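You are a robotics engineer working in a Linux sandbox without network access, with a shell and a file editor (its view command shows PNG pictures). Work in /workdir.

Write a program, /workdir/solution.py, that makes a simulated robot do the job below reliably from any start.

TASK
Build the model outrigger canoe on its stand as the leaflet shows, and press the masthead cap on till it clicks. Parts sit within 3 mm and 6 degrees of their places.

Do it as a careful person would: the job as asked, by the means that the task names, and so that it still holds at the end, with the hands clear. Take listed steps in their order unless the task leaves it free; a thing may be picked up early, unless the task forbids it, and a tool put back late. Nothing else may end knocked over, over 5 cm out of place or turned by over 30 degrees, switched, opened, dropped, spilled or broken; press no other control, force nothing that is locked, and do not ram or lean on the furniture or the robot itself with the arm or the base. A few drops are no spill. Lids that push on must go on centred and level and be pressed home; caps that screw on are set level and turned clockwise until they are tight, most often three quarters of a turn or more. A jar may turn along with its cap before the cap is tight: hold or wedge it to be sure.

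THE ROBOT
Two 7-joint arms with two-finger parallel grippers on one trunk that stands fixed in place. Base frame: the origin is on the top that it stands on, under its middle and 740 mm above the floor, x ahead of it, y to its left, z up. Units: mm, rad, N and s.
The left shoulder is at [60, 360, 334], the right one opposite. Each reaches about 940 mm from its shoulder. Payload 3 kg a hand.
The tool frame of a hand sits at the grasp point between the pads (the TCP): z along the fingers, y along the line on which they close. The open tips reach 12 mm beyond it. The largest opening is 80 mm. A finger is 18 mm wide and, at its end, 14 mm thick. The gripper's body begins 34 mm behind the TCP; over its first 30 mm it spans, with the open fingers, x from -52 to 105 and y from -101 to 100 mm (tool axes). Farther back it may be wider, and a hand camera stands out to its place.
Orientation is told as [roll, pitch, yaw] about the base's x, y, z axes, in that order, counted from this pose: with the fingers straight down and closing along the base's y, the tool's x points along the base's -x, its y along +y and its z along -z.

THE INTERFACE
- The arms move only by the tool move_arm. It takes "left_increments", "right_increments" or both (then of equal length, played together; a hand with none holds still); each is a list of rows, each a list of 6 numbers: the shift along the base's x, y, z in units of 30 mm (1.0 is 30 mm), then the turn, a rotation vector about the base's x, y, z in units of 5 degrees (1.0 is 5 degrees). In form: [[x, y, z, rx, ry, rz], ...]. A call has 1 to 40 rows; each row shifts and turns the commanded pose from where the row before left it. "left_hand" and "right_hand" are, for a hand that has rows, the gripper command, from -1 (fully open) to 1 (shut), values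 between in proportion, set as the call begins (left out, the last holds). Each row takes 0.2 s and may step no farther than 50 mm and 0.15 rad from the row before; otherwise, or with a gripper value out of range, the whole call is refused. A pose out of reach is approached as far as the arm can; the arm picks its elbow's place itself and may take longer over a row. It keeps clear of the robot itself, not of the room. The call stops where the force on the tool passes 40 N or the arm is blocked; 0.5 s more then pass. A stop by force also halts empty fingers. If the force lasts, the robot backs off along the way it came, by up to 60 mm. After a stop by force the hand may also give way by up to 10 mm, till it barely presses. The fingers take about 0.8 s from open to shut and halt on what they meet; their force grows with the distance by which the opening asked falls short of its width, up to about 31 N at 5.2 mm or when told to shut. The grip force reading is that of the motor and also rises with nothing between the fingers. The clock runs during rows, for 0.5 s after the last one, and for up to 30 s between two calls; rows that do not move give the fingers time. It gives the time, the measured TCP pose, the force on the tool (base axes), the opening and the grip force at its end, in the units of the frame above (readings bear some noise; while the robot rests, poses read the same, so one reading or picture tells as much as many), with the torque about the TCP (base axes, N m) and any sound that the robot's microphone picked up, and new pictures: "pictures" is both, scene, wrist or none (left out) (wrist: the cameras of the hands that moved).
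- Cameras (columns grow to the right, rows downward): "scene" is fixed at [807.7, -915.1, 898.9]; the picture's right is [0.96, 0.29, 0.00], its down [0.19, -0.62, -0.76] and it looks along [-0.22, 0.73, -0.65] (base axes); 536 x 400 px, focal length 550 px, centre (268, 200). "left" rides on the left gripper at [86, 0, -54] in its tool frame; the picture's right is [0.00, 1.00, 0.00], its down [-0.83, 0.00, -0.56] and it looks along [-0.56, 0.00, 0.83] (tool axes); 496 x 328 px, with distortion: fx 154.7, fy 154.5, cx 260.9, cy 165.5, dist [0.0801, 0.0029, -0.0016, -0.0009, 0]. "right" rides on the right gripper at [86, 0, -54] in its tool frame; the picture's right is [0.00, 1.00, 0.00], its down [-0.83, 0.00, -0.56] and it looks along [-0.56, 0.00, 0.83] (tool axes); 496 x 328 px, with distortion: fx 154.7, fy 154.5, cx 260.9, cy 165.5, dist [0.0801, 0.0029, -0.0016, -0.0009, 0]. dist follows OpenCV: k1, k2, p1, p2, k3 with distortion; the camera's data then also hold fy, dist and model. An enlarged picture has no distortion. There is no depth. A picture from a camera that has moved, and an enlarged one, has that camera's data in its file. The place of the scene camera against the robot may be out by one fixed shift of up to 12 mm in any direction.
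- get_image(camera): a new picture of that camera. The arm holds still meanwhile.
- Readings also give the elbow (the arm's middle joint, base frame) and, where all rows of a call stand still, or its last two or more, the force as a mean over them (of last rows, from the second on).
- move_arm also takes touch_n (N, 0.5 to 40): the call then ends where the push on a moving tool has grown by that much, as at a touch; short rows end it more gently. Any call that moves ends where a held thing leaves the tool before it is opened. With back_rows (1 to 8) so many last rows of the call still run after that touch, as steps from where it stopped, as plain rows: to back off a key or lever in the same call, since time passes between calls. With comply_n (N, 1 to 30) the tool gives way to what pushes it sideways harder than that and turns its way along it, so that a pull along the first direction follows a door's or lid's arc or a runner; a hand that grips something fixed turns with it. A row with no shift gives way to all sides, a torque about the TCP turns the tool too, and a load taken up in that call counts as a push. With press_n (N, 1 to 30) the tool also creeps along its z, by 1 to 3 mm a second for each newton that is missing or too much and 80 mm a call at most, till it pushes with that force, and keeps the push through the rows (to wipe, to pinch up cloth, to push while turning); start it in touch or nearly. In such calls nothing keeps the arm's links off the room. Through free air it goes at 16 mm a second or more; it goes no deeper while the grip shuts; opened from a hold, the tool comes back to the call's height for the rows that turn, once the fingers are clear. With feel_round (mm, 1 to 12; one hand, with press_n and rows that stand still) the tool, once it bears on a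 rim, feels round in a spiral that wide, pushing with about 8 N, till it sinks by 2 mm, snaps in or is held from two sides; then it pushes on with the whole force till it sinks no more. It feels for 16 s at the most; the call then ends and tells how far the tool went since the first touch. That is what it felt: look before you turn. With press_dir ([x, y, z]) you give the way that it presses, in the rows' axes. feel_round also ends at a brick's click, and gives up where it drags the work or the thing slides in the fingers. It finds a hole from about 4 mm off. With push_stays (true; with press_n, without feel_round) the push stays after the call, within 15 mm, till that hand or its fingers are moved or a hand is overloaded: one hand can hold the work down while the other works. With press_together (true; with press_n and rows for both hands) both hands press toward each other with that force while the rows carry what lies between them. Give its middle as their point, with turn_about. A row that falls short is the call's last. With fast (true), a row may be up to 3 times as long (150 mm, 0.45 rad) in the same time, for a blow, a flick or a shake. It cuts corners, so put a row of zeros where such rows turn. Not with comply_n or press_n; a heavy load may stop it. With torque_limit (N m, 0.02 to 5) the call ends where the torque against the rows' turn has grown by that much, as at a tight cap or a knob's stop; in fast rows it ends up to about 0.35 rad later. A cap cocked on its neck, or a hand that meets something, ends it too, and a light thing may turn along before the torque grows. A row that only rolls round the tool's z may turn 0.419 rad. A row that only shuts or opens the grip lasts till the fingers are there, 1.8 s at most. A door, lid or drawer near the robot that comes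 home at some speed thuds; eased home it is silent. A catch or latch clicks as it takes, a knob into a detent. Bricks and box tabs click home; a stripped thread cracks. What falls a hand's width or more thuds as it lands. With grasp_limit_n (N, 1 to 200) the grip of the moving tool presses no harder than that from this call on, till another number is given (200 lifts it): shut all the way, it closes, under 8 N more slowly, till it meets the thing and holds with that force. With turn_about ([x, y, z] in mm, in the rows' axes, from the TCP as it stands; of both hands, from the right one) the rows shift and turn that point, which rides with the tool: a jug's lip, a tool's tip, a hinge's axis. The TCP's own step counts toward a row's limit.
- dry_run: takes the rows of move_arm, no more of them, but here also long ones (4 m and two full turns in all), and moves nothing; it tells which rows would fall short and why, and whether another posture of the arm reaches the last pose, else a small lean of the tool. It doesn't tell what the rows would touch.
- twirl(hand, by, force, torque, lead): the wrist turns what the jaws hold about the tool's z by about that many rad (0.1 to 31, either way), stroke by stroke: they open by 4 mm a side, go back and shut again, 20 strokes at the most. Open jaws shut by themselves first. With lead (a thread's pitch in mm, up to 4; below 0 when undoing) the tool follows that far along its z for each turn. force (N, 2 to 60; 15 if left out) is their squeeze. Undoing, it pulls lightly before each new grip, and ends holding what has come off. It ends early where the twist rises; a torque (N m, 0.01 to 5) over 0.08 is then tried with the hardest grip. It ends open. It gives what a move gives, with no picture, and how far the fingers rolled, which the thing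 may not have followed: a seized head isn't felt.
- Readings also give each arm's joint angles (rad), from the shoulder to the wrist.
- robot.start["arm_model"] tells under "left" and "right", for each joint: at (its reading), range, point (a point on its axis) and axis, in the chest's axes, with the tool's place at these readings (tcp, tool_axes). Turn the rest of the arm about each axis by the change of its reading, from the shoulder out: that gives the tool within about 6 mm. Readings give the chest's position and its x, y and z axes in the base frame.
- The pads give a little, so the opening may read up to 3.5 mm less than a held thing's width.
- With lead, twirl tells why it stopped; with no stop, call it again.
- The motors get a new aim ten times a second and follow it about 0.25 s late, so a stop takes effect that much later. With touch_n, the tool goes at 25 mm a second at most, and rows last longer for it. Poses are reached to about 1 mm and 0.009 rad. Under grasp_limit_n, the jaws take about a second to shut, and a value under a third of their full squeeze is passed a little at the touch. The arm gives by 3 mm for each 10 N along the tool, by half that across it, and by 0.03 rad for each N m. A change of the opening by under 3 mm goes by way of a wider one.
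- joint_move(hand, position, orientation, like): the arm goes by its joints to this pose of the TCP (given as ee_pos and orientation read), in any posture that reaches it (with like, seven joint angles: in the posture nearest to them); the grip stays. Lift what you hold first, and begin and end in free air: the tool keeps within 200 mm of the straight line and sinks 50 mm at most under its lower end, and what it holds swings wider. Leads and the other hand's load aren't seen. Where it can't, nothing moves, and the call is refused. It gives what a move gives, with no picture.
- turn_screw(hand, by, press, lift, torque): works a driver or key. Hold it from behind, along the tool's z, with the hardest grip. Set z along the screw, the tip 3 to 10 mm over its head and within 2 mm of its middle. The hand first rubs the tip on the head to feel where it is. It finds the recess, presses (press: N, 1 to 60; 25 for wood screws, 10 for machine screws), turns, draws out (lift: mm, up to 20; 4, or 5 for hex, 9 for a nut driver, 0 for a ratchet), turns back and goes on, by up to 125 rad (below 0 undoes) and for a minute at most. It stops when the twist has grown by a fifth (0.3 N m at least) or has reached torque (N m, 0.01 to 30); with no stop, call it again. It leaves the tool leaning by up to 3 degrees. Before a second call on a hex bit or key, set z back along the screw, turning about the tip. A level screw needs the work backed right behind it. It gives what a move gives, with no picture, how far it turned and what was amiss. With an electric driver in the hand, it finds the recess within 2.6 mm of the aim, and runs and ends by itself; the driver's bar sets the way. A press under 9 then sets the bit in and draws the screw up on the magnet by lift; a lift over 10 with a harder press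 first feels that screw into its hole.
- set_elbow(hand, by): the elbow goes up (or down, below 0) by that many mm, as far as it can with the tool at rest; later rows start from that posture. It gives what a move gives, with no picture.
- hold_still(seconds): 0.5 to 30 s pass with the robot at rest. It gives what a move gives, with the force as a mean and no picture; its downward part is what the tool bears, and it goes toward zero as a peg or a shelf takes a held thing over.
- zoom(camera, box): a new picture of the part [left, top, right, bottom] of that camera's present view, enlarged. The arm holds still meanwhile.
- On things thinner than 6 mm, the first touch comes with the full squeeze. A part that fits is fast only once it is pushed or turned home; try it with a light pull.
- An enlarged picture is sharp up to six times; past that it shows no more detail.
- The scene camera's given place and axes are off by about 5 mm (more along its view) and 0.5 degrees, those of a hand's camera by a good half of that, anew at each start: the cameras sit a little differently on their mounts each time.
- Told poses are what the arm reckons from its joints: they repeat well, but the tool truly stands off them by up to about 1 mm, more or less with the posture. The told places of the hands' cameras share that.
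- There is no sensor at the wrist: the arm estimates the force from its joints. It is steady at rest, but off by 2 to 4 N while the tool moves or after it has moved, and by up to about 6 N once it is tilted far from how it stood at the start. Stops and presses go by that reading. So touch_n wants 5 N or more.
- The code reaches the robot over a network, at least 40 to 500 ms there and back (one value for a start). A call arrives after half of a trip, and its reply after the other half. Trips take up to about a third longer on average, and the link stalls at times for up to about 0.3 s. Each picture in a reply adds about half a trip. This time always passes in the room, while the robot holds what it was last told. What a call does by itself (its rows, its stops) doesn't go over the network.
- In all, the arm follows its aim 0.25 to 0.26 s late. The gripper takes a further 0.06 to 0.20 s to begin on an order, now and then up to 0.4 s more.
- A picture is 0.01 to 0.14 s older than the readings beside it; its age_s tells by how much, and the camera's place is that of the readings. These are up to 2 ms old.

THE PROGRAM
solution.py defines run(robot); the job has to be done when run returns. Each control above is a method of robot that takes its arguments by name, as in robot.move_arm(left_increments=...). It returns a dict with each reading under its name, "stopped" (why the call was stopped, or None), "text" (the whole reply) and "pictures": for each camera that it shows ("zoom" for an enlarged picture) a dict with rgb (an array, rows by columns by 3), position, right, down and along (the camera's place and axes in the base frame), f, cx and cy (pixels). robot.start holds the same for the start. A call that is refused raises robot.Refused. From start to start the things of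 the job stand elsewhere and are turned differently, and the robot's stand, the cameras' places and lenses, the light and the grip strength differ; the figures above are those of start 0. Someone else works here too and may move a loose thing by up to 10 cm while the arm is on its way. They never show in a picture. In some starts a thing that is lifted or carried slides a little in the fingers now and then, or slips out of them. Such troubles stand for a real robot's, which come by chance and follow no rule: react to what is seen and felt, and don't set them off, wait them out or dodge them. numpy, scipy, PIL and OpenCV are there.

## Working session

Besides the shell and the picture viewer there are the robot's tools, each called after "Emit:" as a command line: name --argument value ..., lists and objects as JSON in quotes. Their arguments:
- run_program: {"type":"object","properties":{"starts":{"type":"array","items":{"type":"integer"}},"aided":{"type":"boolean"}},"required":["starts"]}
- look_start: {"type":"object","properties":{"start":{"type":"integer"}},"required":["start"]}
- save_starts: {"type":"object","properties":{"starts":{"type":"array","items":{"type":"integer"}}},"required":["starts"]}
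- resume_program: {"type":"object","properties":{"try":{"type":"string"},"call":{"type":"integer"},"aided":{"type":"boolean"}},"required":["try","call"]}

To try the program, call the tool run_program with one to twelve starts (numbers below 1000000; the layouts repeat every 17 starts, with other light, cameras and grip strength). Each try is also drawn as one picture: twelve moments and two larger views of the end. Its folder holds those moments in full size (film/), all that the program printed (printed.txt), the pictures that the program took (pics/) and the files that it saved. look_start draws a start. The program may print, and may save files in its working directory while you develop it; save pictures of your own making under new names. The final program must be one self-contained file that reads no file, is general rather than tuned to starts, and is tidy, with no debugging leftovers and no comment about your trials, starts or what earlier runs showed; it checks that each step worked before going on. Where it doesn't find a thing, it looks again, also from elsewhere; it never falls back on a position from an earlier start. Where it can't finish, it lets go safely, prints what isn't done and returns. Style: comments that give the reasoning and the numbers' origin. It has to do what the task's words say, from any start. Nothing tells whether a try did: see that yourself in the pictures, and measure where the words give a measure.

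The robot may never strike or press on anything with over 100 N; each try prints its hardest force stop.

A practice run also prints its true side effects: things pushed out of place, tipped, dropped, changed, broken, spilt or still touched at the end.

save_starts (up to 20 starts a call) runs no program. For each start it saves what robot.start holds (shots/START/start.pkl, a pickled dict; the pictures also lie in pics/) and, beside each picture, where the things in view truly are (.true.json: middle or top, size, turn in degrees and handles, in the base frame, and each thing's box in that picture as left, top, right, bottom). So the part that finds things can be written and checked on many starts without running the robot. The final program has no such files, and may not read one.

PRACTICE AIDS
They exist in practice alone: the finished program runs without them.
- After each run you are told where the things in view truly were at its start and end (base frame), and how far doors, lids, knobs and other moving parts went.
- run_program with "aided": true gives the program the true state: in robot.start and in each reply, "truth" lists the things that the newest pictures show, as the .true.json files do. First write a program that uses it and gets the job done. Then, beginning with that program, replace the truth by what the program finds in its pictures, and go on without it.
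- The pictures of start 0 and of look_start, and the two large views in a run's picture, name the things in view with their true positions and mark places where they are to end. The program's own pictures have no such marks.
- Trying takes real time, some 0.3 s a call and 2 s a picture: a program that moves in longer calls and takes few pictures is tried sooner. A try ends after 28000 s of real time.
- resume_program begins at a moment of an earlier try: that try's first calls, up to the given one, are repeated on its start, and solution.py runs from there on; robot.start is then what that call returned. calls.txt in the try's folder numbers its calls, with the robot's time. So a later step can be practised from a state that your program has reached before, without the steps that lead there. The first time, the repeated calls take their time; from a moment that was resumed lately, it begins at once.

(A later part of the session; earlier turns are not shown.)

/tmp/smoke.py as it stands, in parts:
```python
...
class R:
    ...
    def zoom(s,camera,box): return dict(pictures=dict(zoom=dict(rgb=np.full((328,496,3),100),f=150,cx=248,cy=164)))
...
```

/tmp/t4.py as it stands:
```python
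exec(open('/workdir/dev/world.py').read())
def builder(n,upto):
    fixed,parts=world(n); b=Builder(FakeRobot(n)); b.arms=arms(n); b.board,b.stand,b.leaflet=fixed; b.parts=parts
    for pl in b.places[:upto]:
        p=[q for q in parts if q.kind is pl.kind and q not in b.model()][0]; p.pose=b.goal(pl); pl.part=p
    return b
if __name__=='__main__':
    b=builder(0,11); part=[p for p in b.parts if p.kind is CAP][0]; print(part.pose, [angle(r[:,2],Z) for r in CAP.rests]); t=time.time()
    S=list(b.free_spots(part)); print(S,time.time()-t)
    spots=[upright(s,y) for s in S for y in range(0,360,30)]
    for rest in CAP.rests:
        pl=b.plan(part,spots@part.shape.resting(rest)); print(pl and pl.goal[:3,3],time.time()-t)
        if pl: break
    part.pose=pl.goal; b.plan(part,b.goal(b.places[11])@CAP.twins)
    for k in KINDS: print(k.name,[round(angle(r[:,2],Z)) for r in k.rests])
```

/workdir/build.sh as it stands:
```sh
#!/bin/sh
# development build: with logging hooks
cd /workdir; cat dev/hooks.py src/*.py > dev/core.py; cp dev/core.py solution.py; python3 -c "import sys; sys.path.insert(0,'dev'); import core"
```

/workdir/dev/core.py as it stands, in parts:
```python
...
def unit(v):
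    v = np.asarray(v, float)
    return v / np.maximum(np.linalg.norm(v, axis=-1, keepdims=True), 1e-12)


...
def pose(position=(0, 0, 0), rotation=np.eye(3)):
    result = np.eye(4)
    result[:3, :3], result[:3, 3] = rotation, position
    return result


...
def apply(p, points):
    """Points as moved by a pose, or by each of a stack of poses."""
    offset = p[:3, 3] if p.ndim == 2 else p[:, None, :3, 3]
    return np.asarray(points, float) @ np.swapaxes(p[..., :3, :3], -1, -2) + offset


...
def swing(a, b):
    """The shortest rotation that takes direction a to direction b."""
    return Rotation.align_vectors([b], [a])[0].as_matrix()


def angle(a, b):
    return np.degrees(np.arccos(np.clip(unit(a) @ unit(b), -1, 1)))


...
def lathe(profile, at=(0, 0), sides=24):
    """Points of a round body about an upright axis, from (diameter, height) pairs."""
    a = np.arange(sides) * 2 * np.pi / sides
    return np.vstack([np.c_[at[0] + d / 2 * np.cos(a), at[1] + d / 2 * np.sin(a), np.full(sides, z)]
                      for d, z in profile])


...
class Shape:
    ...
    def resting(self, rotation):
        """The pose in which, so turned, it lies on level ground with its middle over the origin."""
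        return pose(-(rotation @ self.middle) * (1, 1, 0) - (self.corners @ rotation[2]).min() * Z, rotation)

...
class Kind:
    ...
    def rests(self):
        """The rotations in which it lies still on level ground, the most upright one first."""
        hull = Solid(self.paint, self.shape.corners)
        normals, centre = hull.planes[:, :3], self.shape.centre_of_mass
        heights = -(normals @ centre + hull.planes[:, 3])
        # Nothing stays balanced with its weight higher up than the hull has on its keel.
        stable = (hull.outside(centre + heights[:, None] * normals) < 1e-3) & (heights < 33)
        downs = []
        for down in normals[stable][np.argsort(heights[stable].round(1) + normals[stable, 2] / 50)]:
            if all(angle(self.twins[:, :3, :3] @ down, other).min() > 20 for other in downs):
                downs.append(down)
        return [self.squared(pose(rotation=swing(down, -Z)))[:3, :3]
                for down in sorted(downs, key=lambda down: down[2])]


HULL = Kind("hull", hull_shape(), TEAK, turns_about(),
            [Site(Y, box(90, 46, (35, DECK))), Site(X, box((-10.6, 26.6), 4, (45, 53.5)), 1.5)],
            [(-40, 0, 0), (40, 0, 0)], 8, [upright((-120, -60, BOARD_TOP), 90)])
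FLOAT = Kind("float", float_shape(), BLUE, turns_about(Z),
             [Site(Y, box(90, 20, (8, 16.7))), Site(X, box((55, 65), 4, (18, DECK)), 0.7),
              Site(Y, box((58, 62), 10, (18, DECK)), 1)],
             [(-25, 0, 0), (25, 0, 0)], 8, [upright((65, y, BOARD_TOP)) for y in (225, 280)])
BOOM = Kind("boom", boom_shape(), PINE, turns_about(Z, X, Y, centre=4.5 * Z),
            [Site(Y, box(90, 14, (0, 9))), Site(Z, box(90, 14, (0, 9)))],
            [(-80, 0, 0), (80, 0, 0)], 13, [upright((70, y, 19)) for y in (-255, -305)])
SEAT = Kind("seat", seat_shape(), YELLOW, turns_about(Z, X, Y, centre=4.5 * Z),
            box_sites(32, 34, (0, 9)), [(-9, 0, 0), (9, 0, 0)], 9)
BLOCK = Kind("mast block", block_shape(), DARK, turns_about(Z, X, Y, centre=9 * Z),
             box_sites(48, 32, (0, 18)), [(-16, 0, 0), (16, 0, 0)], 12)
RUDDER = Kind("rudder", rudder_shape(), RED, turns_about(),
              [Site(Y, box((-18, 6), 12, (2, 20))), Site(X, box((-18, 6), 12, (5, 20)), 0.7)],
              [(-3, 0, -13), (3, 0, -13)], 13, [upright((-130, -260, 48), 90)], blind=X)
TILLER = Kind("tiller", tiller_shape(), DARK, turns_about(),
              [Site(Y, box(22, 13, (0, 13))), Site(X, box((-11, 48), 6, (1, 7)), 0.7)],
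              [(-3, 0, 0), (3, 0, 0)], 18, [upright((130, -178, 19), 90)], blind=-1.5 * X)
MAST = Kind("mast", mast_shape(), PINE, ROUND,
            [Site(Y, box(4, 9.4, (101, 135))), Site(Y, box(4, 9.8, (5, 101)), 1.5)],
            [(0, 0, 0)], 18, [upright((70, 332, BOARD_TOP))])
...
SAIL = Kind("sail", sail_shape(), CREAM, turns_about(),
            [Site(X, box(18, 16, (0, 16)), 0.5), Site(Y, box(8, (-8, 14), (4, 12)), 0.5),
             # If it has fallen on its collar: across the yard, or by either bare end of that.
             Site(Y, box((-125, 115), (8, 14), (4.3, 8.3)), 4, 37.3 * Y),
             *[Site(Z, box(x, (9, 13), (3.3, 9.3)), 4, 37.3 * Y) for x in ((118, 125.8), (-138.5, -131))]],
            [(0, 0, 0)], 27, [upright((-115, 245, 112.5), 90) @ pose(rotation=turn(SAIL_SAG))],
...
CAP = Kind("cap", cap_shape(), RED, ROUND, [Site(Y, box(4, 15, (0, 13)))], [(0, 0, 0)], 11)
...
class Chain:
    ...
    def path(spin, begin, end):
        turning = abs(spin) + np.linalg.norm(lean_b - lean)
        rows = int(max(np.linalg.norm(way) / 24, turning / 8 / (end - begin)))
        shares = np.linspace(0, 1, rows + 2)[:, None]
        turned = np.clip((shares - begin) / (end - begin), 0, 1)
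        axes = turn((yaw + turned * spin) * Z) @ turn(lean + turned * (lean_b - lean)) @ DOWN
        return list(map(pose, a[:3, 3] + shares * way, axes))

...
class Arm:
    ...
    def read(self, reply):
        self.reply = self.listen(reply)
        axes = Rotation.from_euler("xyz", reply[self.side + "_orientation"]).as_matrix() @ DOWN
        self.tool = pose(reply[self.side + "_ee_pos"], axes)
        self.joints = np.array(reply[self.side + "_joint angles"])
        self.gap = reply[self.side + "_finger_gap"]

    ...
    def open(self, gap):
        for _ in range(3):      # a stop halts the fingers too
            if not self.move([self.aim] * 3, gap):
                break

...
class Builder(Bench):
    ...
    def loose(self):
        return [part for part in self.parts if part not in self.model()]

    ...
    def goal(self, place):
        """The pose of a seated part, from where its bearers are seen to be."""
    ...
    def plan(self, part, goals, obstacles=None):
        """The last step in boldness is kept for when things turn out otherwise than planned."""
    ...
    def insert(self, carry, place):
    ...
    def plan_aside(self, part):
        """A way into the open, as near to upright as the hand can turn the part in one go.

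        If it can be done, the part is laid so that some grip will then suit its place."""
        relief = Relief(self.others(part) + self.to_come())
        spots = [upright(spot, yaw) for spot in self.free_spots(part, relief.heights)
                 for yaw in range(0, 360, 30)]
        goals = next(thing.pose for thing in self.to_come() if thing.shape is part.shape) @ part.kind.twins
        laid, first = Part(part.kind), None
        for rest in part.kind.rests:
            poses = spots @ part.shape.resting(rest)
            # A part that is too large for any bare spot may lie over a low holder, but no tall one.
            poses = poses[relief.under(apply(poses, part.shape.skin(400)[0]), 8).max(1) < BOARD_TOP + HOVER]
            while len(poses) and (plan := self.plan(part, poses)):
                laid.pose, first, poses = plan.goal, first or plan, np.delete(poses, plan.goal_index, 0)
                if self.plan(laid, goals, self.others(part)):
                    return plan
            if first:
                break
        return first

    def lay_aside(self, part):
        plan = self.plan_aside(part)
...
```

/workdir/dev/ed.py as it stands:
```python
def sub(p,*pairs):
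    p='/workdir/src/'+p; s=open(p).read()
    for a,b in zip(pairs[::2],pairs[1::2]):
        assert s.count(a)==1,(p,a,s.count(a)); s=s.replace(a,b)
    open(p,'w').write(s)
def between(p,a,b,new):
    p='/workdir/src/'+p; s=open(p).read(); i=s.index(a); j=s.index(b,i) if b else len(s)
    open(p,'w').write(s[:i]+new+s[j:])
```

```bash
cd /workdir && cat > dev/sheet.py <<'EOF'
import cv2,glob,sys,numpy as np
run,a,b=sys.argv[1],int(sys.argv[2]),int(sys.argv[3]); W=int(sys.argv[4]) if len(sys.argv)>4 else 6
num=lambda f:int(f.split('/')[-1].split('_')[0])
fs=sorted([f for f in glob.glob(f'/workdir/runs/{run}/pics/*.png') if a<=num(f)<=b],key=num)[:W*4]
w=1500//W
ims=[cv2.putText(cv2.resize(cv2.imread(f),(w,w*2//3),interpolation=cv2.INTER_AREA),str(num(f)),(3,12),0,.4,(255,255,255)) for f in fs]
while len(ims)%W: ims.append(ims[0]*0)
cv2.imwrite('/workdir/pics/a.png',np.vstack([np.hstack(ims[i:i+W]) for i in range(0,len(ims),W)]))
EOF
python3 dev/sheet.py 023_start342 440 530; grep -h "plan .* float\|inspect float" runs/019_start53/log.txt | cut -c1-170 | head; python3 - <<'EOF'
import sys; sys.path.insert(0,'/workdir/dev')
from core import *
print(FLOAT.shape.centre_of_mass)
for k in (HULL,FLOAT,BOOM,SEAT,BLOCK,RUDDER,TILLER,MAST,SAIL,CAP):
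    out=[]
    for r in k.rests:
        p=k.shape.resting(r); c=apply(p,k.shape.corners); f=c[c[:,2]<.05][:,:2]; m=apply(p,k.shape.centre_of_mass)
        try: e=ConvexHull(f).equations; d=-(e[:,:2]@m[:2]+e[:,2]).max()
        except Exception: d=0
        out.append((r[2].round(2).tolist(),round(float(np.degrees(np.arctan2(d,m[2]))),1)))
    print(k.name,out)
EOF
```

```text
plan left float cost 1.72 grip (60.0 -4.50 30.0) 10.00 26.00 26.00 [-47.65 (0.00 0.00 0.00)] [-47.65 (0.00 0.00 0.00)] high 52.50 caution 1 legs 1 1 tries 1 5
inspect float 0.94 (646.0 309.9 9.95) (-0.68 0.73 0.02) (39.8 -101.0 -103.2)
plan left float cost 4.13 grip (60.0 -6.33 36.4) 10.00 26.00 26.00 [132.79 (-0.14 51.3 -0.00)] [-0.09 (-0.01 -37.5 -0.00)] high 212.07 caution 1 legs 1 1 tries 17 78
plan left float cost 3.95 grip (60.0 -5.60 43.5) 10.00 26.00 26.00 [-47.19 (0.13 -28.8 0.00)] [-0.00 (0.00 60.0 0.00)] high 239.00 caution 1 legs 1 1 tries 3 44
inspect float 0.90 (445.8 -94.6 40.5) (-0.01 0.02 1.00) (-1.39 0.41 89.7)
plan right float cost 2.13 grip (60.0 0.39 33.0) 10.00 26.00 26.00 [-0.34 (-1.14 6.87 0.00)] [-0.09 (-0.01 7.49 -0.00)] high 230.29 caution 1 legs 1 1 tries 10 348
inspect float 0.97 (689.7 -139.8 52.6) (-0.01 -0.00 1.00) (0.45 -0.32 -90.0)
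inspect float 0.96 (619.9 140.7 40.4) (-0.01 0.00 1.00) (-0.20 -0.29 0.37)
plan left float cost 1.93 grip (60.0 1.50 37.0) 10.00 26.00 26.00 [-89.63 (0.29 -0.20 0.00)] [-0.18 (-0.00 -0.00 -0.00)] high 132.19 caution 1 legs 1 1 tries 3 528
inspect float 0.98 (529.9 -140.1 52.4) (-0.01 -0.00 1.00) (0.47 -0.46 -90.3)
[-0.    0.   13.48]
hull [([0.0, 0.0, 1.0], 8.5), ([-0.01, -0.9, 0.44], 5.6), ([-0.01, 0.9, 0.44], 5.6), ([0.02, -0.53, -0.85], 14.3), ([0.02, 0.53, -0.85], 14.3), ([0.01, 0.0, -1.0], 4.6)]
float [([0.0, 0.0, 1.0], 19.6), ([-0.0, -0.86, 0.51], 1.8), ([0.0, 1.0, 0.0], 17.9)]
boom [([0.0, 0.0, 1.0], 57.3), ([0.0, 1.0, 0.0], 32.7)]
seat [([0.0, 0.0, 1.0], 74.3), ([1.0, 0.0, 0.0], 15.7), ([0.0, 1.0, 0.0], 14.8)]
mast block [([0.0, 0.0, 1.0], 60.6), ([0.0, 1.0, 0.0], 29.4), ([1.0, 0.0, 0.0], 20.6)]
rudder [([0.0, 0.0, 1.0], 4.2), ([-0.97, 0.0, 0.25], 14.6), ([0.0, 1.0, 0.09], 6.1), ([-0.0, -1.0, 0.09], 6.1), ([0.88, 0.0, -0.47], 18.1)]
tiller [([0.0, 0.0, 1.0], 49.3), ([0.0, 1.0, 0.0], 1.8), ([-0.0, -1.0, 0.0], 1.8), ([1.0, 0.0, 0.0], 14.4), ([-0.14, 0.0, -0.99], 6.5)]
mast [([-1.0, 0.0, -0.0], 0.0)]
sail [([0.0, 0.98, 0.21], 7.2), ([0.01, -1.0, 0.01], 82.8)]
cap [([0.0, 0.0, 1.0], 35.8), ([-1.0, 0.0, 0.0], 0.0), ([-0.74, 0.0, -0.67], 0.0), ([-0.0, 0.0, -1.0], 21.3)]
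```

View /workdir/pics/a.png

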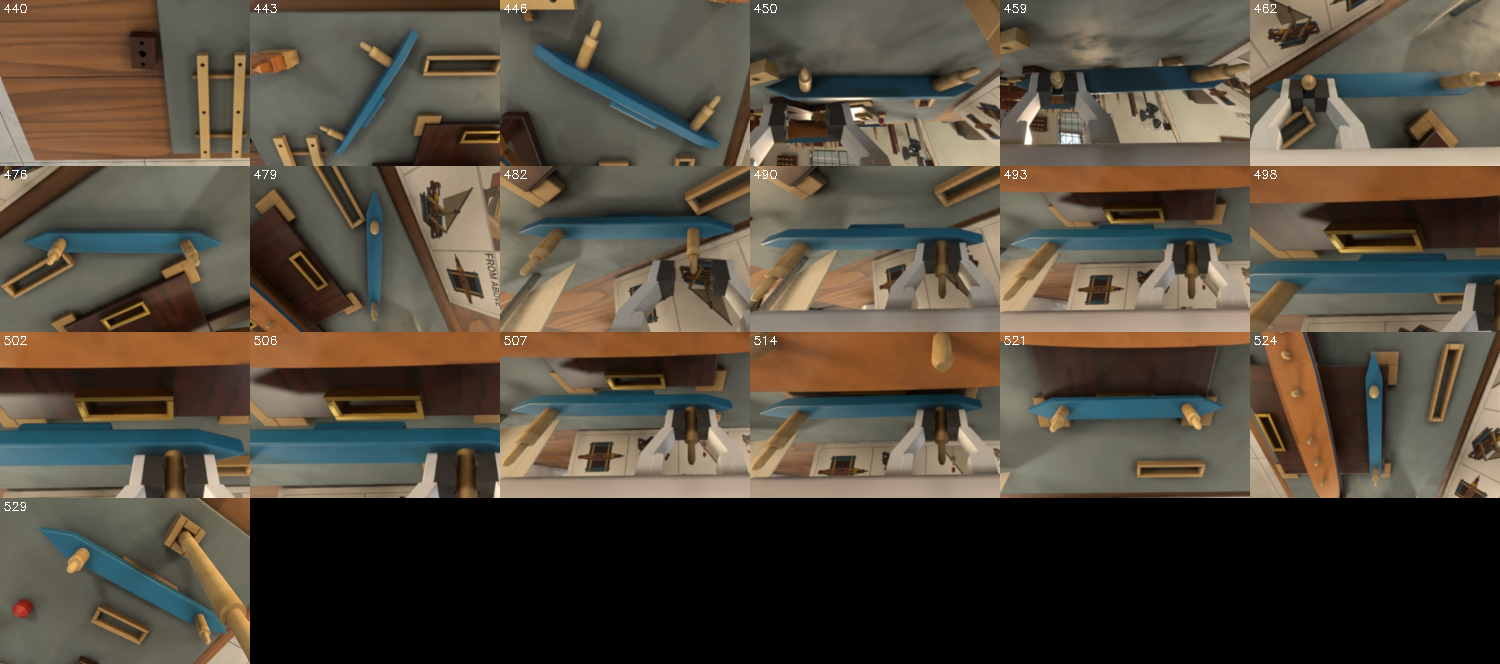

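```bash
cd /workdir && cat > /tmp/e4.py <<'EOF'
import sys; sys.path.insert(0,'/workdir/dev')
from ed import sub, between
sub('22_parts.py','''            if all(angle(self.twins[:, :3, :3] @ down, other).min() > 20 for other in downs):
                downs.append(down)
''','''            # If a tilt of 8 degrees lowers its weight, a push of 4 degrees topples it.
            tilted = unit(lathe([(2 * np.tan(np.radians(8)), 1)])) @ swing(Z, down).T
            level, *tipped = ((hull.points - centre) @ np.vstack([down, tilted]).T).max(0)
            is_new = all(angle(self.twins[:, :3, :3] @ down, other).min() > 20 for other in downs)
            if is_new and min(tipped) > level - 0.01:
                downs.append(down)
''')
sub('70_build.py','''            if first:
                break
        return first
''','''            if first:
                break
            goals = np.concatenate([goals, poses])      # it is a step on, if these can be reached next
        return first
''')
EOF
python3 /tmp/e4.py; ./build.sh; python3 - <<'EOF'
import sys; sys.path.insert(0,'/workdir/dev')
from core import *
for k in (HULL,FLOAT,BOOM,SEAT,BLOCK,RUDDER,TILLER,MAST,SAIL,CAP): print(k.name,[r[2].round(2).tolist() for r in k.rests])
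EOF
cat > /tmp/f1.py <<'EOF'
exec(open('/tmp/t4.py').read().split("if __name__")[0])
core.log=lambda *a:None
b=builder(2,1); part=[p for p in b.loose() if p.kind is FLOAT and p.pose[2,2]<.5][0]
G=np.concatenate([b.goal(p)@FLOAT.twins for p in b.places[1:3]])
for k in range(5):
    pl=b.plan(part,G)
    if pl and k: print('direct',pl.cost); break
    t=time.time(); q=b.plan_aside(part); print('aside',q.cost,q.goal[:3,3].round(),q.goal[:3,2].round(2),time.time()-t)
    part.has_lacked_room=True; part.pose=q.goal
EOF
timeout 500 python3 /tmp/f1.py 2>&1 | tail -n 8
for r in 222 342 1199; do python3 - $r <<'EOF'
import sys,glob,json
r=sys.argv[1]
L=[l.split() for l in open(f'/workdir/runs/023_start{r}/calls.txt')]
s=''.join(l[3][0] for l in L if len(l)>3)
import re
print(r,[(m.start(),L[m.start()][1]) for m in re.finditer('zzzzh+zzzz',s)])
EOF
done
```

```text
hull [[0.0, 0.0, 1.0], [-0.01, -0.9, 0.44], [-0.01, 0.9, 0.44], [0.02, -0.53, -0.85], [0.02, 0.53, -0.85], [0.01, 0.0, -1.0]]
float [[0.0, 0.0, 1.0], [0.0, 1.0, 0.0]]
boom [[0.0, 0.0, 1.0], [0.0, 1.0, 0.0]]
seat [[0.0, 0.0, 1.0], [1.0, 0.0, 0.0], [0.0, 1.0, 0.0]]
mast block [[0.0, 0.0, 1.0], [0.0, 1.0, 0.0], [1.0, 0.0, 0.0]]
rudder [[0.0, 0.0, 1.0], [-0.97, 0.0, 0.25], [0.0, 1.0, 0.09], [-0.0, -1.0, 0.09], [0.88, 0.0, -0.47]]
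tiller [[0.0, 0.0, 1.0], [0.0, 1.0, 0.0], [-0.0, -1.0, 0.0], [1.0, 0.0, 0.0], [-0.14, 0.0, -0.99]]
mast [[-1.0, 0.0, -0.0]]
sail [[0.0, 0.98, 0.21], [0.01, -1.0, 0.01]]
cap [[0.0, 0.0, 1.0], [-1.0, 0.0, 0.0], [-0.74, 0.0, -0.67], [-0.0, 0.0, -1.0]]
aside 3.788873267537907 [423. -81.  22.] [ 0.87 -0.5   0.  ] 9.822270154953003
aside 4.551524530262461 [ 481. -320.   12.] [0. 0. 1.] 1.2389752864837646
direct 1.2286778278069557
222 [(54, '85.2'), (434, '693.7')]
342 [(53, '86.7'), (278, '501.8'), (386, '678.6'), (726, '1233.5')]
1199 [(53, '108.6'), (419, '879.5')]
```

```bash
cd /workdir && python3 - <<'EOF'
import cv2,glob,sys,numpy as np,json
num=lambda f:int(f.split('/')[-1].split('_')[0])
rows=[]
for r,c in (('222',434),('342',726),('1199',419)):
    L=[l.split() for l in open(f'/workdir/runs/023_start{r}/calls.txt')]
    nz=sum(1 for l in L[:c] if len(l)>3 and l[3]=='zoom')
    fs=sorted(glob.glob(f'/workdir/runs/023_start{r}/pics/*zoom.png'),key=num)[:nz]
    fs=fs[-14:-2]
    ims=[cv2.putText(cv2.resize(cv2.imread(f),(250,165),interpolation=cv2.INTER_AREA),r+' '+str(num(f)),(3,12),0,.4,(255,255,255)) for f in fs]
    rows+=[np.hstack(ims[:6]),np.hstack(ims[6:])]
cv2.imwrite('/workdir/pics/a.png',np.vstack(rows))
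EOF
```

```text
(no output)
```

View /workdir/pics/a.png

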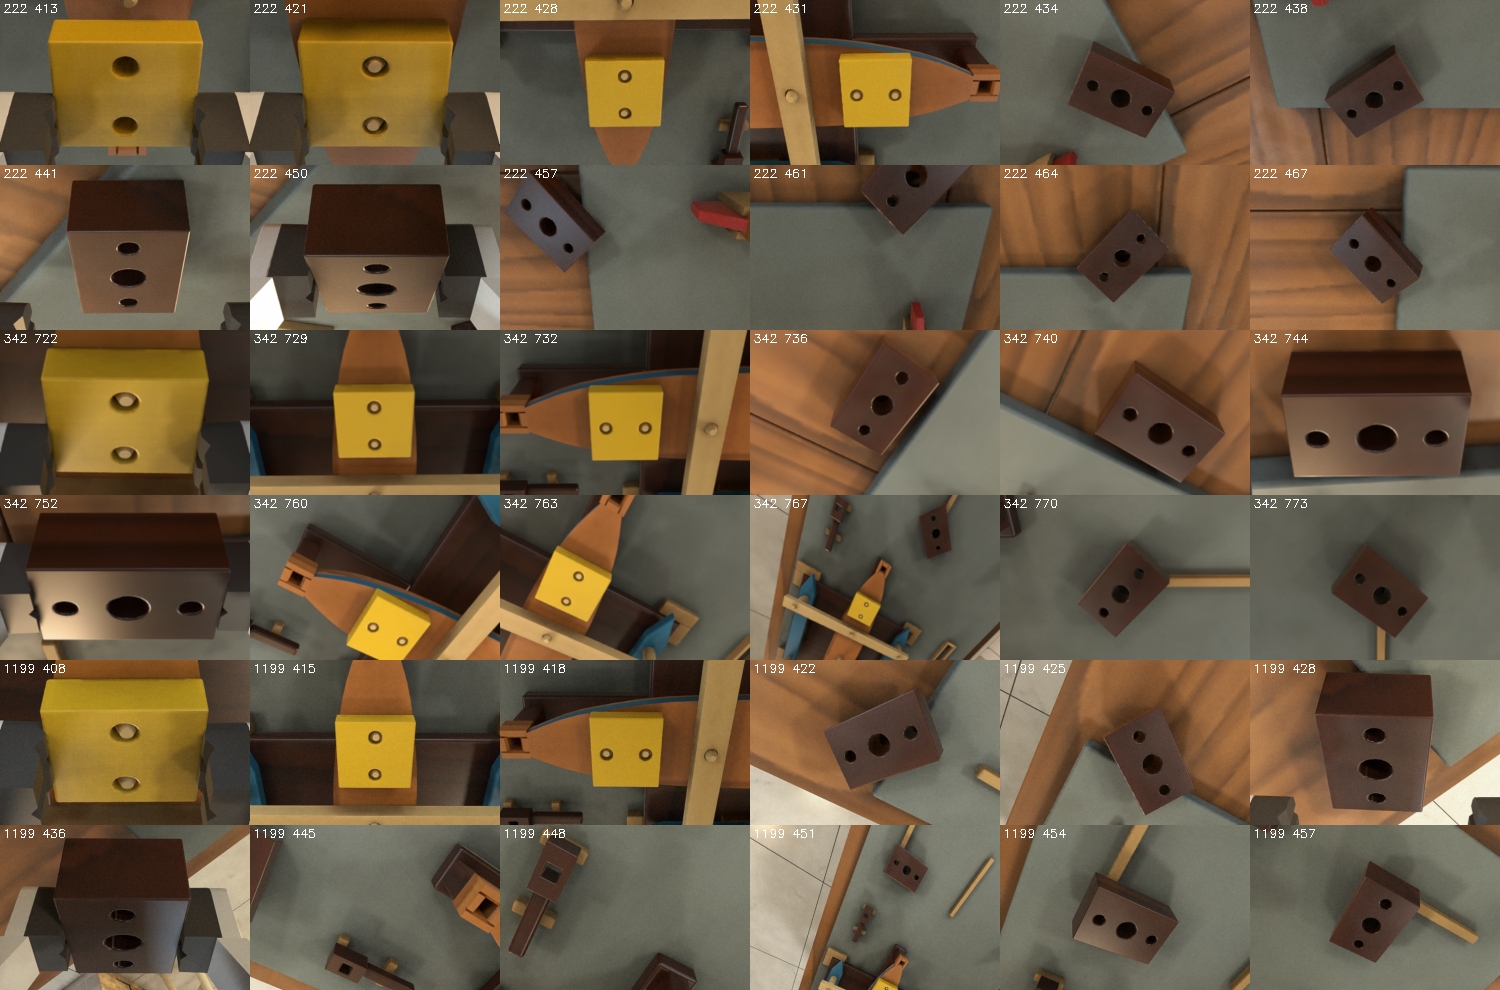

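```bash
cd /workdir && ./build.sh && timeout 500 python3 /tmp/smoke.py 2 2>&1 | tail -n 5
```

```text
no grip on the float suited its place, so it was laid down anew
no grip on the float suited its place, so it was laid down anew
[] 563.7999999999912
TROUBLE no grip on the float suited its place, so it was laid down anew
TROUBLE no grip on the float suited its place, so it was laid down anew
```

Emit:
run_program --starts '[102,948,1069,1553,1674,1797,1918,2039,2144,2504]'

```text
start 102: the program ran to its end; ended at 1235 s after 755 calls; force stops 0; side effects: none; picture: runs/024_start102/film.png
truly, at the start (base frame, mm): canoe hull middle [335.0, -47.0, 42.0], turned 90.0 degrees; outrigger float middle [520.0, 235.0, 41.0], turned 180.0 degrees; cross boom middle [525.0, -245.0, 24.0], turned 180.0 degrees; outrigger float middle [524.0, 440.0, 29.0], turned -158.0 degrees; cross boom middle [525.0, -295.0, 24.0], turned 180.0 degrees; mast block middle [387.0, -318.0, 21.0], turned 15.0 degrees; stern seat middle [451.0, -339.0, 17.0], turned 151.0 degrees; canoe rudder middle [325.0, -265.0, 51.0], turned 90.0 degrees; canoe tiller middle [585.0, -150.0, 26.0], turned 90.0 degrees; canoe mast middle [525.0, 342.0, 93.0], turned 90.0 degrees; lateen sail middle [337.0, 255.0, 112.0], turned 90.0 degrees; masthead cap middle [403.0, 417.0, 8.0], turned -8.0 degrees; model stand middle [510.0, 10.0, 33.0], turned 90.0 degrees; canoe work board middle [455.0, 10.0, 66.0], turned 90.0 degrees
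truly, at the end (base frame, mm): canoe hull middle [511.0, 12.0, 54.0], turned 90.0 degrees; outrigger float middle [591.0, 9.0, 53.0], turned -90.0 degrees; cross boom middle [511.0, -51.0, 73.0], turned -180.0 degrees; outrigger float middle [431.0, 9.0, 53.0], turned 90.0 degrees; cross boom middle [511.0, 69.0, 73.0], turned -180.0 degrees; mast block middle [511.0, 17.0, 77.0], turned 90.0 degrees; stern seat middle [512.0, -90.0, 73.0], turned -90.0 degrees; canoe rudder middle [512.0, -159.0, 71.0], turned 90.0 degrees; canoe tiller middle [512.0, -126.0, 94.0], turned 90.0 degrees; canoe mast middle [508.0, 13.0, 149.0], turned 90.0 degrees; lateen sail middle [503.0, 11.0, 202.0], turned 91.0 degrees; masthead cap middle [505.0, 9.0, 228.0], turned -84.0 degrees
no grip on the cap suited its place, so it was laid down anew
The canoe is built and its cap has clicked.

start 948: the program ran to its end; ended at 918 s after 495 calls; force stops 0; side effects: none; picture: runs/024_start948/film.png
truly, at the start (base frame, mm): canoe hull middle [435.0, -47.0, 42.0], turned 90.0 degrees; outrigger float middle [620.0, 235.0, 41.0], turned 180.0 degrees; cross boom middle [625.0, -245.0, 24.0], turned 180.0 degrees; outrigger float middle [519.0, 398.0, 30.0], turned 61.0 degrees; cross boom middle [625.0, -295.0, 24.0], turned 180.0 degrees; mast block middle [416.0, -328.0, 21.0], turned 39.0 degrees; stern seat middle [567.0, -185.0, 17.0], turned -174.0 degrees; canoe rudder middle [425.0, -265.0, 51.0], turned 90.0 degrees; canoe tiller middle [685.0, -149.0, 26.0], turned 90.0 degrees; canoe mast middle [625.0, 342.0, 93.0], turned 90.0 degrees; lateen sail middle [437.0, 255.0, 112.0], turned 90.0 degrees; masthead cap middle [633.0, 383.0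, 8.0], turned -176.0 degrees; model stand middle [610.0, 10.0, 33.0], turned 90.0 degrees; canoe work board middle [555.0, 10.0, 66.0], turned 90.0 degrees; canoe leaflet middle [255.0, -18.0, 133.0], turned 95.0 degrees
truly, at the end (base frame, mm): canoe hull middle [609.0, 13.0, 54.0], turned 90.0 degrees; outrigger float middle [690.0, 10.0, 53.0], turned -91.0 degrees; cross boom middle [625.0, -245.0, 24.0], turned -180.0 degrees; outrigger float middle [468.0, -167.0, 21.0], turned -30.0 degrees; cross boom middle [625.0, -295.0, 24.0], turned -180.0 degrees; mast block middle [416.0, -328.0, 21.0], turned 39.0 degrees; stern seat middle [572.0, -183.0, 17.0], turned -170.0 degrees; canoe rudder middle [425.0, -265.0, 51.0], turned 90.0 degrees; canoe tiller middle [685.0, -149.0, 26.0], turned 90.0 degrees; canoe mast middle [625.0, 342.0, 93.0], turned 90.0 degrees; lateen sail middle [437.0, 255.0, 112.0], turned 90.0 degrees; masthead cap middle [633.0, 383.0, 8.0], turned -176.0 degrees
the float has slipped out of the fingers
no grip on the float suited its place, so it was laid down anew
no grip on the float suited its place, so it was laid down anew
no grip on the float suited its place, so it was laid down anew
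no grip on the float suited its place, so it was laid down anew
no grip on the float suited its place, so it was laid down anew
no grip on the float suited its place, so it was laid down anew
no grip on the float suited its place, so it was laid down anew
Not done, or not seen to be right: float, boom, boom, seat, mast block, rudder, tiller, mast, sail, cap

start 1069: the program ran to its end; ended at 1243 s after 725 calls; force stops 0; side effects: none; picture: runs/024_start1069/film.png
truly, at the start (base frame, mm): canoe hull middle [435.0, -47.0, 42.0], turned 90.0 degrees; outrigger float middle [596.0, 420.0, 29.0], turned 154.0 degrees; cross boom middle [625.0, -245.0, 24.0], turned 180.0 degrees; outrigger float middle [620.0, 290.0, 41.0], turned 180.0 degrees; cross boom middle [625.0, -295.0, 24.0], turned 180.0 degrees; mast block middle [518.0, -357.0, 18.0], turned 164.0 degrees; stern seat middle [339.0, -312.0, 5.0], turned 94.0 degrees; canoe rudder middle [425.0, -265.0, 51.0], turned 90.0 degrees; canoe tiller middle [685.0, -149.0, 26.0], turned 90.0 degrees; canoe mast middle [625.0, 342.0, 93.0], turned 90.0 degrees; lateen sail middle [437.0, 255.0, 112.0], turned 90.0 degrees; masthead cap middle [579.0, 253.0, 21.0], turned -7.0 degrees; model stand middle [610.0, 10.0, 33.0], turned 90.0 degrees; canoe work board middle [555.0, 10.0, 66.0], turned 90.0 degrees; canoe leaflet middle [266.0, 4.0, 133.0], turned 91.0 degrees
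truly, at the end (base frame, mm): canoe hull middle [610.0, 13.0, 54.0], turned 90.0 degrees; outrigger float middle [690.0, 11.0, 53.0], turned 90.0 degrees; cross boom middle [610.0, -50.0, 73.0], turned -180.0 degrees; outrigger float middle [530.0, 10.0, 53.0], turned -90.0 degrees; cross boom middle [610.0, 70.0, 73.0], turned -180.0 degrees; mast block middle [610.0, 18.0, 77.0], turned 90.0 degrees; stern seat middle [610.0, -89.0, 73.0], turned 90.0 degrees; canoe rudder middle [609.0, -158.0, 71.0], turned 90.0 degrees; canoe tiller middle [610.0, -125.0, 94.0], turned 90.0 degrees; canoe mast middle [607.0, 15.0, 149.0], turned 89.0 degrees; lateen sail middle [601.0, 12.0, 202.0], turned 89.0 degrees; masthead cap middle [604.0, 11.0, 228.0], turned -52.0 degrees
truly, parts that move: yellow box right front ear turns from 90 (shut) to 0 (open) degrees: -0 at the start, -0 to -0 on the way, -0 at the end; yellow box left front ear turns from 90 (shut) to 0 (open) degrees: -0 at the start, -0 to -0 on the way, -0 at the end
the right arm did not arrive: short by 85 mm and 0 degrees
The canoe is built and its cap has clicked.

start 1553: the program ran to its end; ended at 1150 s after 726 calls; force stops 0; side effects: none; picture: runs/024_start1553/film.png
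truly, at the start (base frame, mm): canoe hull middle [435.0, -147.0, 42.0], turned 90.0 degrees; outrigger float middle [620.0, 135.0, 41.0], turned 180.0 degrees; cross boom middle [625.0, -345.0, 24.0], turned 180.0 degrees; outrigger float middle [620.0, 190.0, 41.0], turned 180.0 degrees; cross boom middle [625.0, -395.0, 24.0], turned 180.0 degrees; mast block middle [398.0, -461.0, 18.0], turned -119.0 degrees; stern seat middle [336.0, -347.0, 5.0], turned 13.0 degrees; canoe rudder middle [425.0, -365.0, 51.0], turned 90.0 degrees; canoe tiller middle [685.0, -249.0, 26.0], turned 90.0 degrees; canoe mast middle [625.0, 242.0, 93.0], turned 90.0 degrees; lateen sail middle [437.0, 155.0, 112.0], turned 90.0 degrees; masthead cap middle [491.0, 108.0, 21.0], turned 123.0 degrees; model stand middle [610.0, -90.0, 33.0], turned 90.0 degrees; canoe work board middle [555.0, -90.0, 66.0], turned 90.0 degrees; canoe leaflet middle [249.0, -85.0, 133.0], turned 93.0 degrees
truly, at the end (base frame, mm): canoe hull middle [610.0, -87.0, 54.0], turned 90.0 degrees; outrigger float middle [530.0, -90.0, 53.0], turned -90.0 degrees; cross boom middle [611.0, -150.0, 73.0], turned -180.0 degrees; outrigger float middle [690.0, -90.0, 53.0], turned 90.0 degrees; cross boom middle [611.0, -31.0, 73.0], turned -180.0 degrees; mast block middle [611.0, -82.0, 77.0], turned -90.0 degrees; stern seat middle [610.0, -189.0, 73.0], turned 90.0 degrees; canoe rudder middle [610.0, -258.0, 71.0], turned 90.0 degrees; canoe tiller middle [611.0, -225.0, 94.0], turned 90.0 degrees; canoe mast middle [608.0, -85.0, 149.0], turned 91.0 degrees; lateen sail middle [602.0, -88.0, 202.0], turned 91.0 degrees; masthead cap middle [605.0, -89.0, 228.0], turned 94.0 degrees
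no grip on the seat suited its place, so it was laid down anew
The canoe is built and its cap has clicked.

start 1674: the program ran to its end; ended at 1211 s after 716 calls; force stops 0; side effects: none; picture: runs/024_start1674/film.png
truly, at the start (base frame, mm): canoe hull middle [385.0, -47.0, 42.0], turned 90.0 degrees; outrigger float middle [520.0, 423.0, 29.0], turned 26.0 degrees; cross boom middle [575.0, -245.0, 24.0], turned 180.0 degrees; outrigger float middle [570.0, 290.0, 41.0], turned 180.0 degrees; cross boom middle [575.0, -295.0, 24.0], turned 180.0 degrees; mast block middle [508.0, -363.0, 15.0], turned 0.0 degrees; stern seat middle [273.0, -267.0, 5.0], turned -49.0 degrees; canoe rudder middle [375.0, -265.0, 51.0], turned 90.0 degrees; canoe tiller middle [635.0, -149.0, 26.0], turned 90.0 degrees; canoe mast middle [575.0, 342.0, 93.0], turned 90.0 degrees; lateen sail middle [387.0, 255.0, 112.0], turned 90.0 degrees; masthead cap middle [435.0, 270.0, 21.0], turned -96.0 degrees; model stand middle [560.0, 10.0, 33.0], turned 90.0 degrees; canoe work board middle [505.0, 10.0, 66.0], turned 90.0 degrees; canoe leaflet middle [207.0, -5.0, 133.0], turned 94.0 degrees
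truly, at the end (base frame, mm): canoe hull middle [559.0, 12.0, 54.0], turned 90.0 degrees; outrigger float middle [640.0, 10.0, 53.0], turned 90.0 degrees; cross boom middle [560.0, -51.0, 73.0], turned -180.0 degrees; outrigger float middle [479.0, 10.0, 53.0], turned -90.0 degrees; cross boom middle [560.0, 70.0, 73.0], turned -180.0 degrees; mast block middle [560.0, 17.0, 77.0], turned -90.0 degrees; stern seat middle [559.0, -90.0, 73.0], turned -90.0 degrees; canoe rudder middle [560.0, -159.0, 71.0], turned 90.0 degrees; canoe tiller middle [560.0, -126.0, 94.0], turned 90.0 degrees; canoe mast middle [557.0, 13.0, 149.0], turned 89.0 degrees; lateen sail middle [552.0, 11.0, 202.0], turned 92.0 degrees; masthead cap middle [554.0, 10.0, 228.0], turned -95.0 degrees
the hand has no room to grip the seat
The canoe is built and its cap has clicked.

start 1797: the program ran to its end; ended at 1145 s after 744 calls; force stops 0; side effects: none; picture: runs/024_start1797/film.png
truly, at the start (base frame, mm): canoe hull middle [435.0, -47.0, 42.0], turned 90.0 degrees; outrigger float middle [620.0, 235.0, 41.0], turned 180.0 degrees; cross boom middle [625.0, -245.0, 24.0], turned 180.0 degrees; outrigger float middle [682.0, 417.0, 30.0], turned 104.0 degrees; cross boom middle [625.0, -295.0, 24.0], turned 180.0 degrees; mast block middle [581.0, -191.0, 21.0], turned -48.0 degrees; stern seat middle [322.0, -287.0, 5.0], turned -57.0 degrees; canoe rudder middle [425.0, -265.0, 51.0], turned 90.0 degrees; canoe tiller middle [685.0, -150.0, 26.0], turned 90.0 degrees; canoe mast middle [625.0, 342.0, 93.0], turned 90.0 degrees; lateen sail middle [437.0, 255.0, 112.0], turned 90.0 degrees; masthead cap middle [595.0, 397.0, 9.0], turned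 152.0 degrees; model stand middle [610.0, 10.0, 33.0], turned 90.0 degrees; canoe work board middle [555.0, 10.0, 66.0], turned 90.0 degrees
truly, at the end (base frame, mm): canoe hull middle [610.0, 13.0, 54.0], turned 90.0 degrees; outrigger float middle [690.0, 10.0, 53.0], turned -90.0 degrees; cross boom middle [610.0, -50.0, 73.0], turned 180.0 degrees; outrigger float middle [530.0, 10.0, 53.0], turned -90.0 degrees; cross boom middle [610.0, 70.0, 73.0], turned 180.0 degrees; mast block middle [609.0, 18.0, 77.0], turned -90.0 degrees; stern seat middle [609.0, -89.0, 73.0], turned -90.0 degrees; canoe rudder middle [609.0, -158.0, 71.0], turned 90.0 degrees; canoe tiller middle [610.0, -125.0, 94.0], turned 90.0 degrees; canoe mast middle [607.0, 15.0, 149.0], turned 90.0 degrees; lateen sail middle [603.0, 12.0, 202.0], turned 91.0 degrees; masthead cap middle [606.0, 11.0, 228.0], turned 152.0 degrees
carrying the seat was stopped: short by 263 mm and 3 degrees
carrying the seat was stopped: short by 66 mm and 1 degrees
the right arm did not arrive: short by 31 mm and 0 degrees
The canoe is built and its cap has clicked.

start 1918: the program ran to its end; ended at 1241 s after 796 calls; force stops 0; side effects: none; picture: runs/024_start1918/film.png
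truly, at the start (base frame, mm): canoe hull middle [406.0, -197.0, 42.0], turned 86.0 degrees; outrigger float middle [620.0, 85.0, 41.0], turned 180.0 degrees; cross boom middle [625.0, -395.0, 24.0], turned 180.0 degrees; outrigger float middle [562.0, 219.0, 41.0], turned 79.0 degrees; cross boom middle [625.0, -445.0, 24.0], turned 180.0 degrees; mast block middle [600.0, -531.0, 9.0], turned -157.0 degrees; stern seat middle [682.0, -510.0, 12.0], turned -9.0 degrees; canoe rudder middle [425.0, -415.0, 51.0], turned 90.0 degrees; canoe tiller middle [685.0, -299.0, 26.0], turned 90.0 degrees; canoe mast middle [625.0, 192.0, 93.0], turned 90.0 degrees; lateen sail middle [437.0, 105.0, 112.0], turned 90.0 degrees; masthead cap middle [485.0, 9.0, 21.0], turned -71.0 degrees; model stand middle [610.0, -140.0, 33.0], turned 90.0 degrees; canoe work board middle [555.0, -140.0, 66.0], turned 90.0 degrees
truly, at the end (base frame, mm): canoe hull middle [610.0, -137.0, 54.0], turned 90.0 degrees; outrigger float middle [530.0, -140.0, 53.0], turned 90.0 degrees; cross boom middle [610.0, -199.0, 73.0], turned -180.0 degrees; outrigger float middle [690.0, -140.0, 53.0], turned 90.0 degrees; cross boom middle [610.0, -80.0, 73.0], turned 180.0 degrees; mast block middle [610.0, -132.0, 77.0], turned -90.0 degrees; stern seat middle [611.0, -239.0, 73.0], turned -90.0 degrees; canoe rudder middle [611.0, -308.0, 71.0], turned 90.0 degrees; canoe tiller middle [611.0, -274.0, 94.0], turned 90.0 degrees; canoe mast middle [608.0, -135.0, 149.0], turned 119.0 degrees; lateen sail middle [604.0, -138.0, 202.0], turned 90.0 degrees; masthead cap middle [606.0, -139.0, 228.0], turned -87.0 degrees
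the hull has slipped out of the fingers
no grip on the seat suited its place, so it was laid down anew
the mast has slipped out of the fingers
The canoe is built and its cap has clicked.

start 2039: the program ran to its end; ended at 1109 s after 691 calls; force stops 0; side effects: none; picture: runs/024_start2039/film.png
truly, at the start (base frame, mm): canoe hull middle [422.0, -60.0, 42.0], turned -90.0 degrees; outrigger float middle [570.0, 235.0, 41.0], turned 180.0 degrees; cross boom middle [575.0, -245.0, 24.0], turned 180.0 degrees; outrigger float middle [570.0, 290.0, 41.0], turned 180.0 degrees; cross boom middle [575.0, -295.0, 24.0], turned 180.0 degrees; mast block middle [611.0, -374.0, 15.0], turned 32.0 degrees; stern seat middle [380.0, -331.0, 17.0], turned -25.0 degrees; canoe rudder middle [375.0, -265.0, 51.0], turned 90.0 degrees; canoe tiller middle [635.0, -149.0, 26.0], turned 90.0 degrees; canoe mast middle [575.0, 342.0, 93.0], turned 90.0 degrees; lateen sail middle [387.0, 255.0, 112.0], turned 90.0 degrees; masthead cap middle [423.0, 339.0, 21.0], turned -176.0 degrees; model stand middle [560.0, 10.0, 33.0], turned 90.0 degrees; canoe work board middle [505.0, 10.0, 66.0], turned 90.0 degrees; canoe leaflet middle [199.0, 60.0, 133.0], turned 93.0 degrees
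truly, at the end (base frame, mm): canoe hull middle [560.0, 13.0, 54.0], turned 90.0 degrees; outrigger float middle [640.0, 10.0, 53.0], turned -90.0 degrees; cross boom middle [560.0, 70.0, 73.0], turned -180.0 degrees; outrigger float middle [480.0, 10.0, 53.0], turned -90.0 degrees; cross boom middle [560.0, -50.0, 73.0], turned 180.0 degrees; mast block middle [560.0, 18.0, 77.0], turned 90.0 degrees; stern seat middle [561.0, -89.0, 73.0], turned 90.0 degrees; canoe rudder middle [562.0, -158.0, 71.0], turned 90.0 degrees; canoe tiller middle [562.0, -125.0, 94.0], turned 90.0 degrees; canoe mast middle [557.0, 13.0, 149.0], turned 88.0 degrees; lateen sail middle [552.0, 10.0, 202.0], turned 89.0 degrees; masthead cap middle [554.0, 9.0, 228.0], turned -177.0 degrees
The canoe is built and its cap has clicked.

start 2144: the program ran to its end; ended at 1525 s after 895 calls; force stops 0; side effects: none; picture: runs/024_start2144/film.png
truly, at the start (base frame, mm): canoe hull middle [435.0, -197.0, 42.0], turned 90.0 degrees; outrigger float middle [647.0, 308.0, 10.0], turned -138.0 degrees; cross boom middle [625.0, -395.0, 24.0], turned 180.0 degrees; outrigger float middle [620.0, 140.0, 41.0], turned 180.0 degrees; cross boom middle [625.0, -445.0, 24.0], turned 180.0 degrees; mast block middle [533.0, -525.0, 9.0], turned -4.0 degrees; stern seat middle [368.0, -490.0, 11.0], turned 113.0 degrees; canoe rudder middle [425.0, -415.0, 51.0], turned 90.0 degrees; canoe tiller middle [685.0, -299.0, 26.0], turned 90.0 degrees; canoe mast middle [625.0, 192.0, 93.0], turned 90.0 degrees; lateen sail middle [437.0, 105.0, 112.0], turned 90.0 degrees; masthead cap middle [542.0, 216.0, 21.0], turned 34.0 degrees; model stand middle [610.0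, -140.0, 33.0], turned 90.0 degrees; canoe work board middle [555.0, -140.0, 66.0], turned 90.0 degrees; canoe leaflet middle [270.0, -173.0, 133.0], turned 91.0 degrees
truly, at the end (base frame, mm): canoe hull middle [611.0, -138.0, 54.0], turned 90.0 degrees; outrigger float middle [530.0, -140.0, 53.0], turned 90.0 degrees; cross boom middle [610.0, -80.0, 73.0], turned -180.0 degrees; outrigger float middle [691.0, -140.0, 53.0], turned 90.0 degrees; cross boom middle [611.0, -200.0, 73.0], turned -180.0 degrees; mast block middle [610.0, -133.0, 77.0], turned -90.0 degrees; stern seat middle [611.0, -239.0, 73.0], turned 90.0 degrees; canoe rudder middle [612.0, -309.0, 71.0], turned 90.0 degrees; canoe tiller middle [612.0, -275.0, 94.0], turned 90.0 degrees; canoe mast middle [607.0, -136.0, 149.0], turned 88.0 degrees; lateen sail middle [602.0, -138.0, 202.0], turned 90.0 degrees; masthead cap middle [604.0, -140.0, 228.0], turned 18.0 degrees; canoe leaflet middle [270.0, -173.0, 133.0], turned 91.0 degrees
no grip on the float suited its place, so it was laid down anew
no grip on the float suited its place, so it was laid down anew
The canoe is built and its cap has clicked.

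start 2504: the program ran to its end; ended at 1190 s after 691 calls; force stops 0; side effects: none; picture: runs/024_start2504/film.png
truly, at the start (base frame, mm): canoe hull middle [435.0, -197.0, 42.0], turned 90.0 degrees; outrigger float middle [392.0, 143.0, 41.0], turned -88.0 degrees; cross boom middle [625.0, -395.0, 24.0], turned 180.0 degrees; outrigger float middle [705.0, 170.0, 41.0], turned 101.0 degrees; cross boom middle [625.0, -445.0, 24.0], turned 180.0 degrees; mast block middle [431.0, -507.0, 19.0], turned 100.0 degrees; stern seat middle [502.0, -333.0, 17.0], turned -111.0 degrees; canoe rudder middle [425.0, -415.0, 51.0], turned 90.0 degrees; canoe tiller middle [685.0, -300.0, 26.0], turned 90.0 degrees; canoe mast middle [625.0, 192.0, 93.0], turned 90.0 degrees; lateen sail middle [437.0, 105.0, 112.0], turned 90.0 degrees; masthead cap middle [488.0, -137.0, 21.0], turned -19.0 degrees; model stand middle [610.0, -140.0, 33.0], turned 90.0 degrees; canoe work board middle [555.0, -140.0, 66.0], turned 90.0 degrees; canoe leaflet middle [250.0, -118.0, 133.0], turned 85.0 degrees
truly, at the end (base frame, mm): canoe hull middle [610.0, -138.0, 54.0], turned 90.0 degrees; outrigger float middle [690.0, -141.0, 53.0], turned -90.0 degrees; cross boom middle [610.0, -81.0, 73.0], turned 180.0 degrees; outrigger float middle [530.0, -140.0, 53.0], turned -90.0 degrees; cross boom middle [610.0, -200.0, 73.0], turned 180.0 degrees; mast block middle [611.0, -133.0, 77.0], turned 90.0 degrees; stern seat middle [611.0, -240.0, 73.0], turned -90.0 degrees; canoe rudder middle [611.0, -309.0, 71.0], turned 90.0 degrees; canoe tiller middle [611.0, -275.0, 94.0], turned 90.0 degrees; canoe mast middle [608.0, -136.0, 149.0], turned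 90.0 degrees; lateen sail middle [603.0, -138.0, 202.0], turned 90.0 degrees; masthead cap middle [605.0, -140.0, 228.0], turned 25.0 degrees; canoe leaflet middle [250.0, -118.0, 133.0], turned 85.0 degrees
The canoe is built and its cap has clicked.
```

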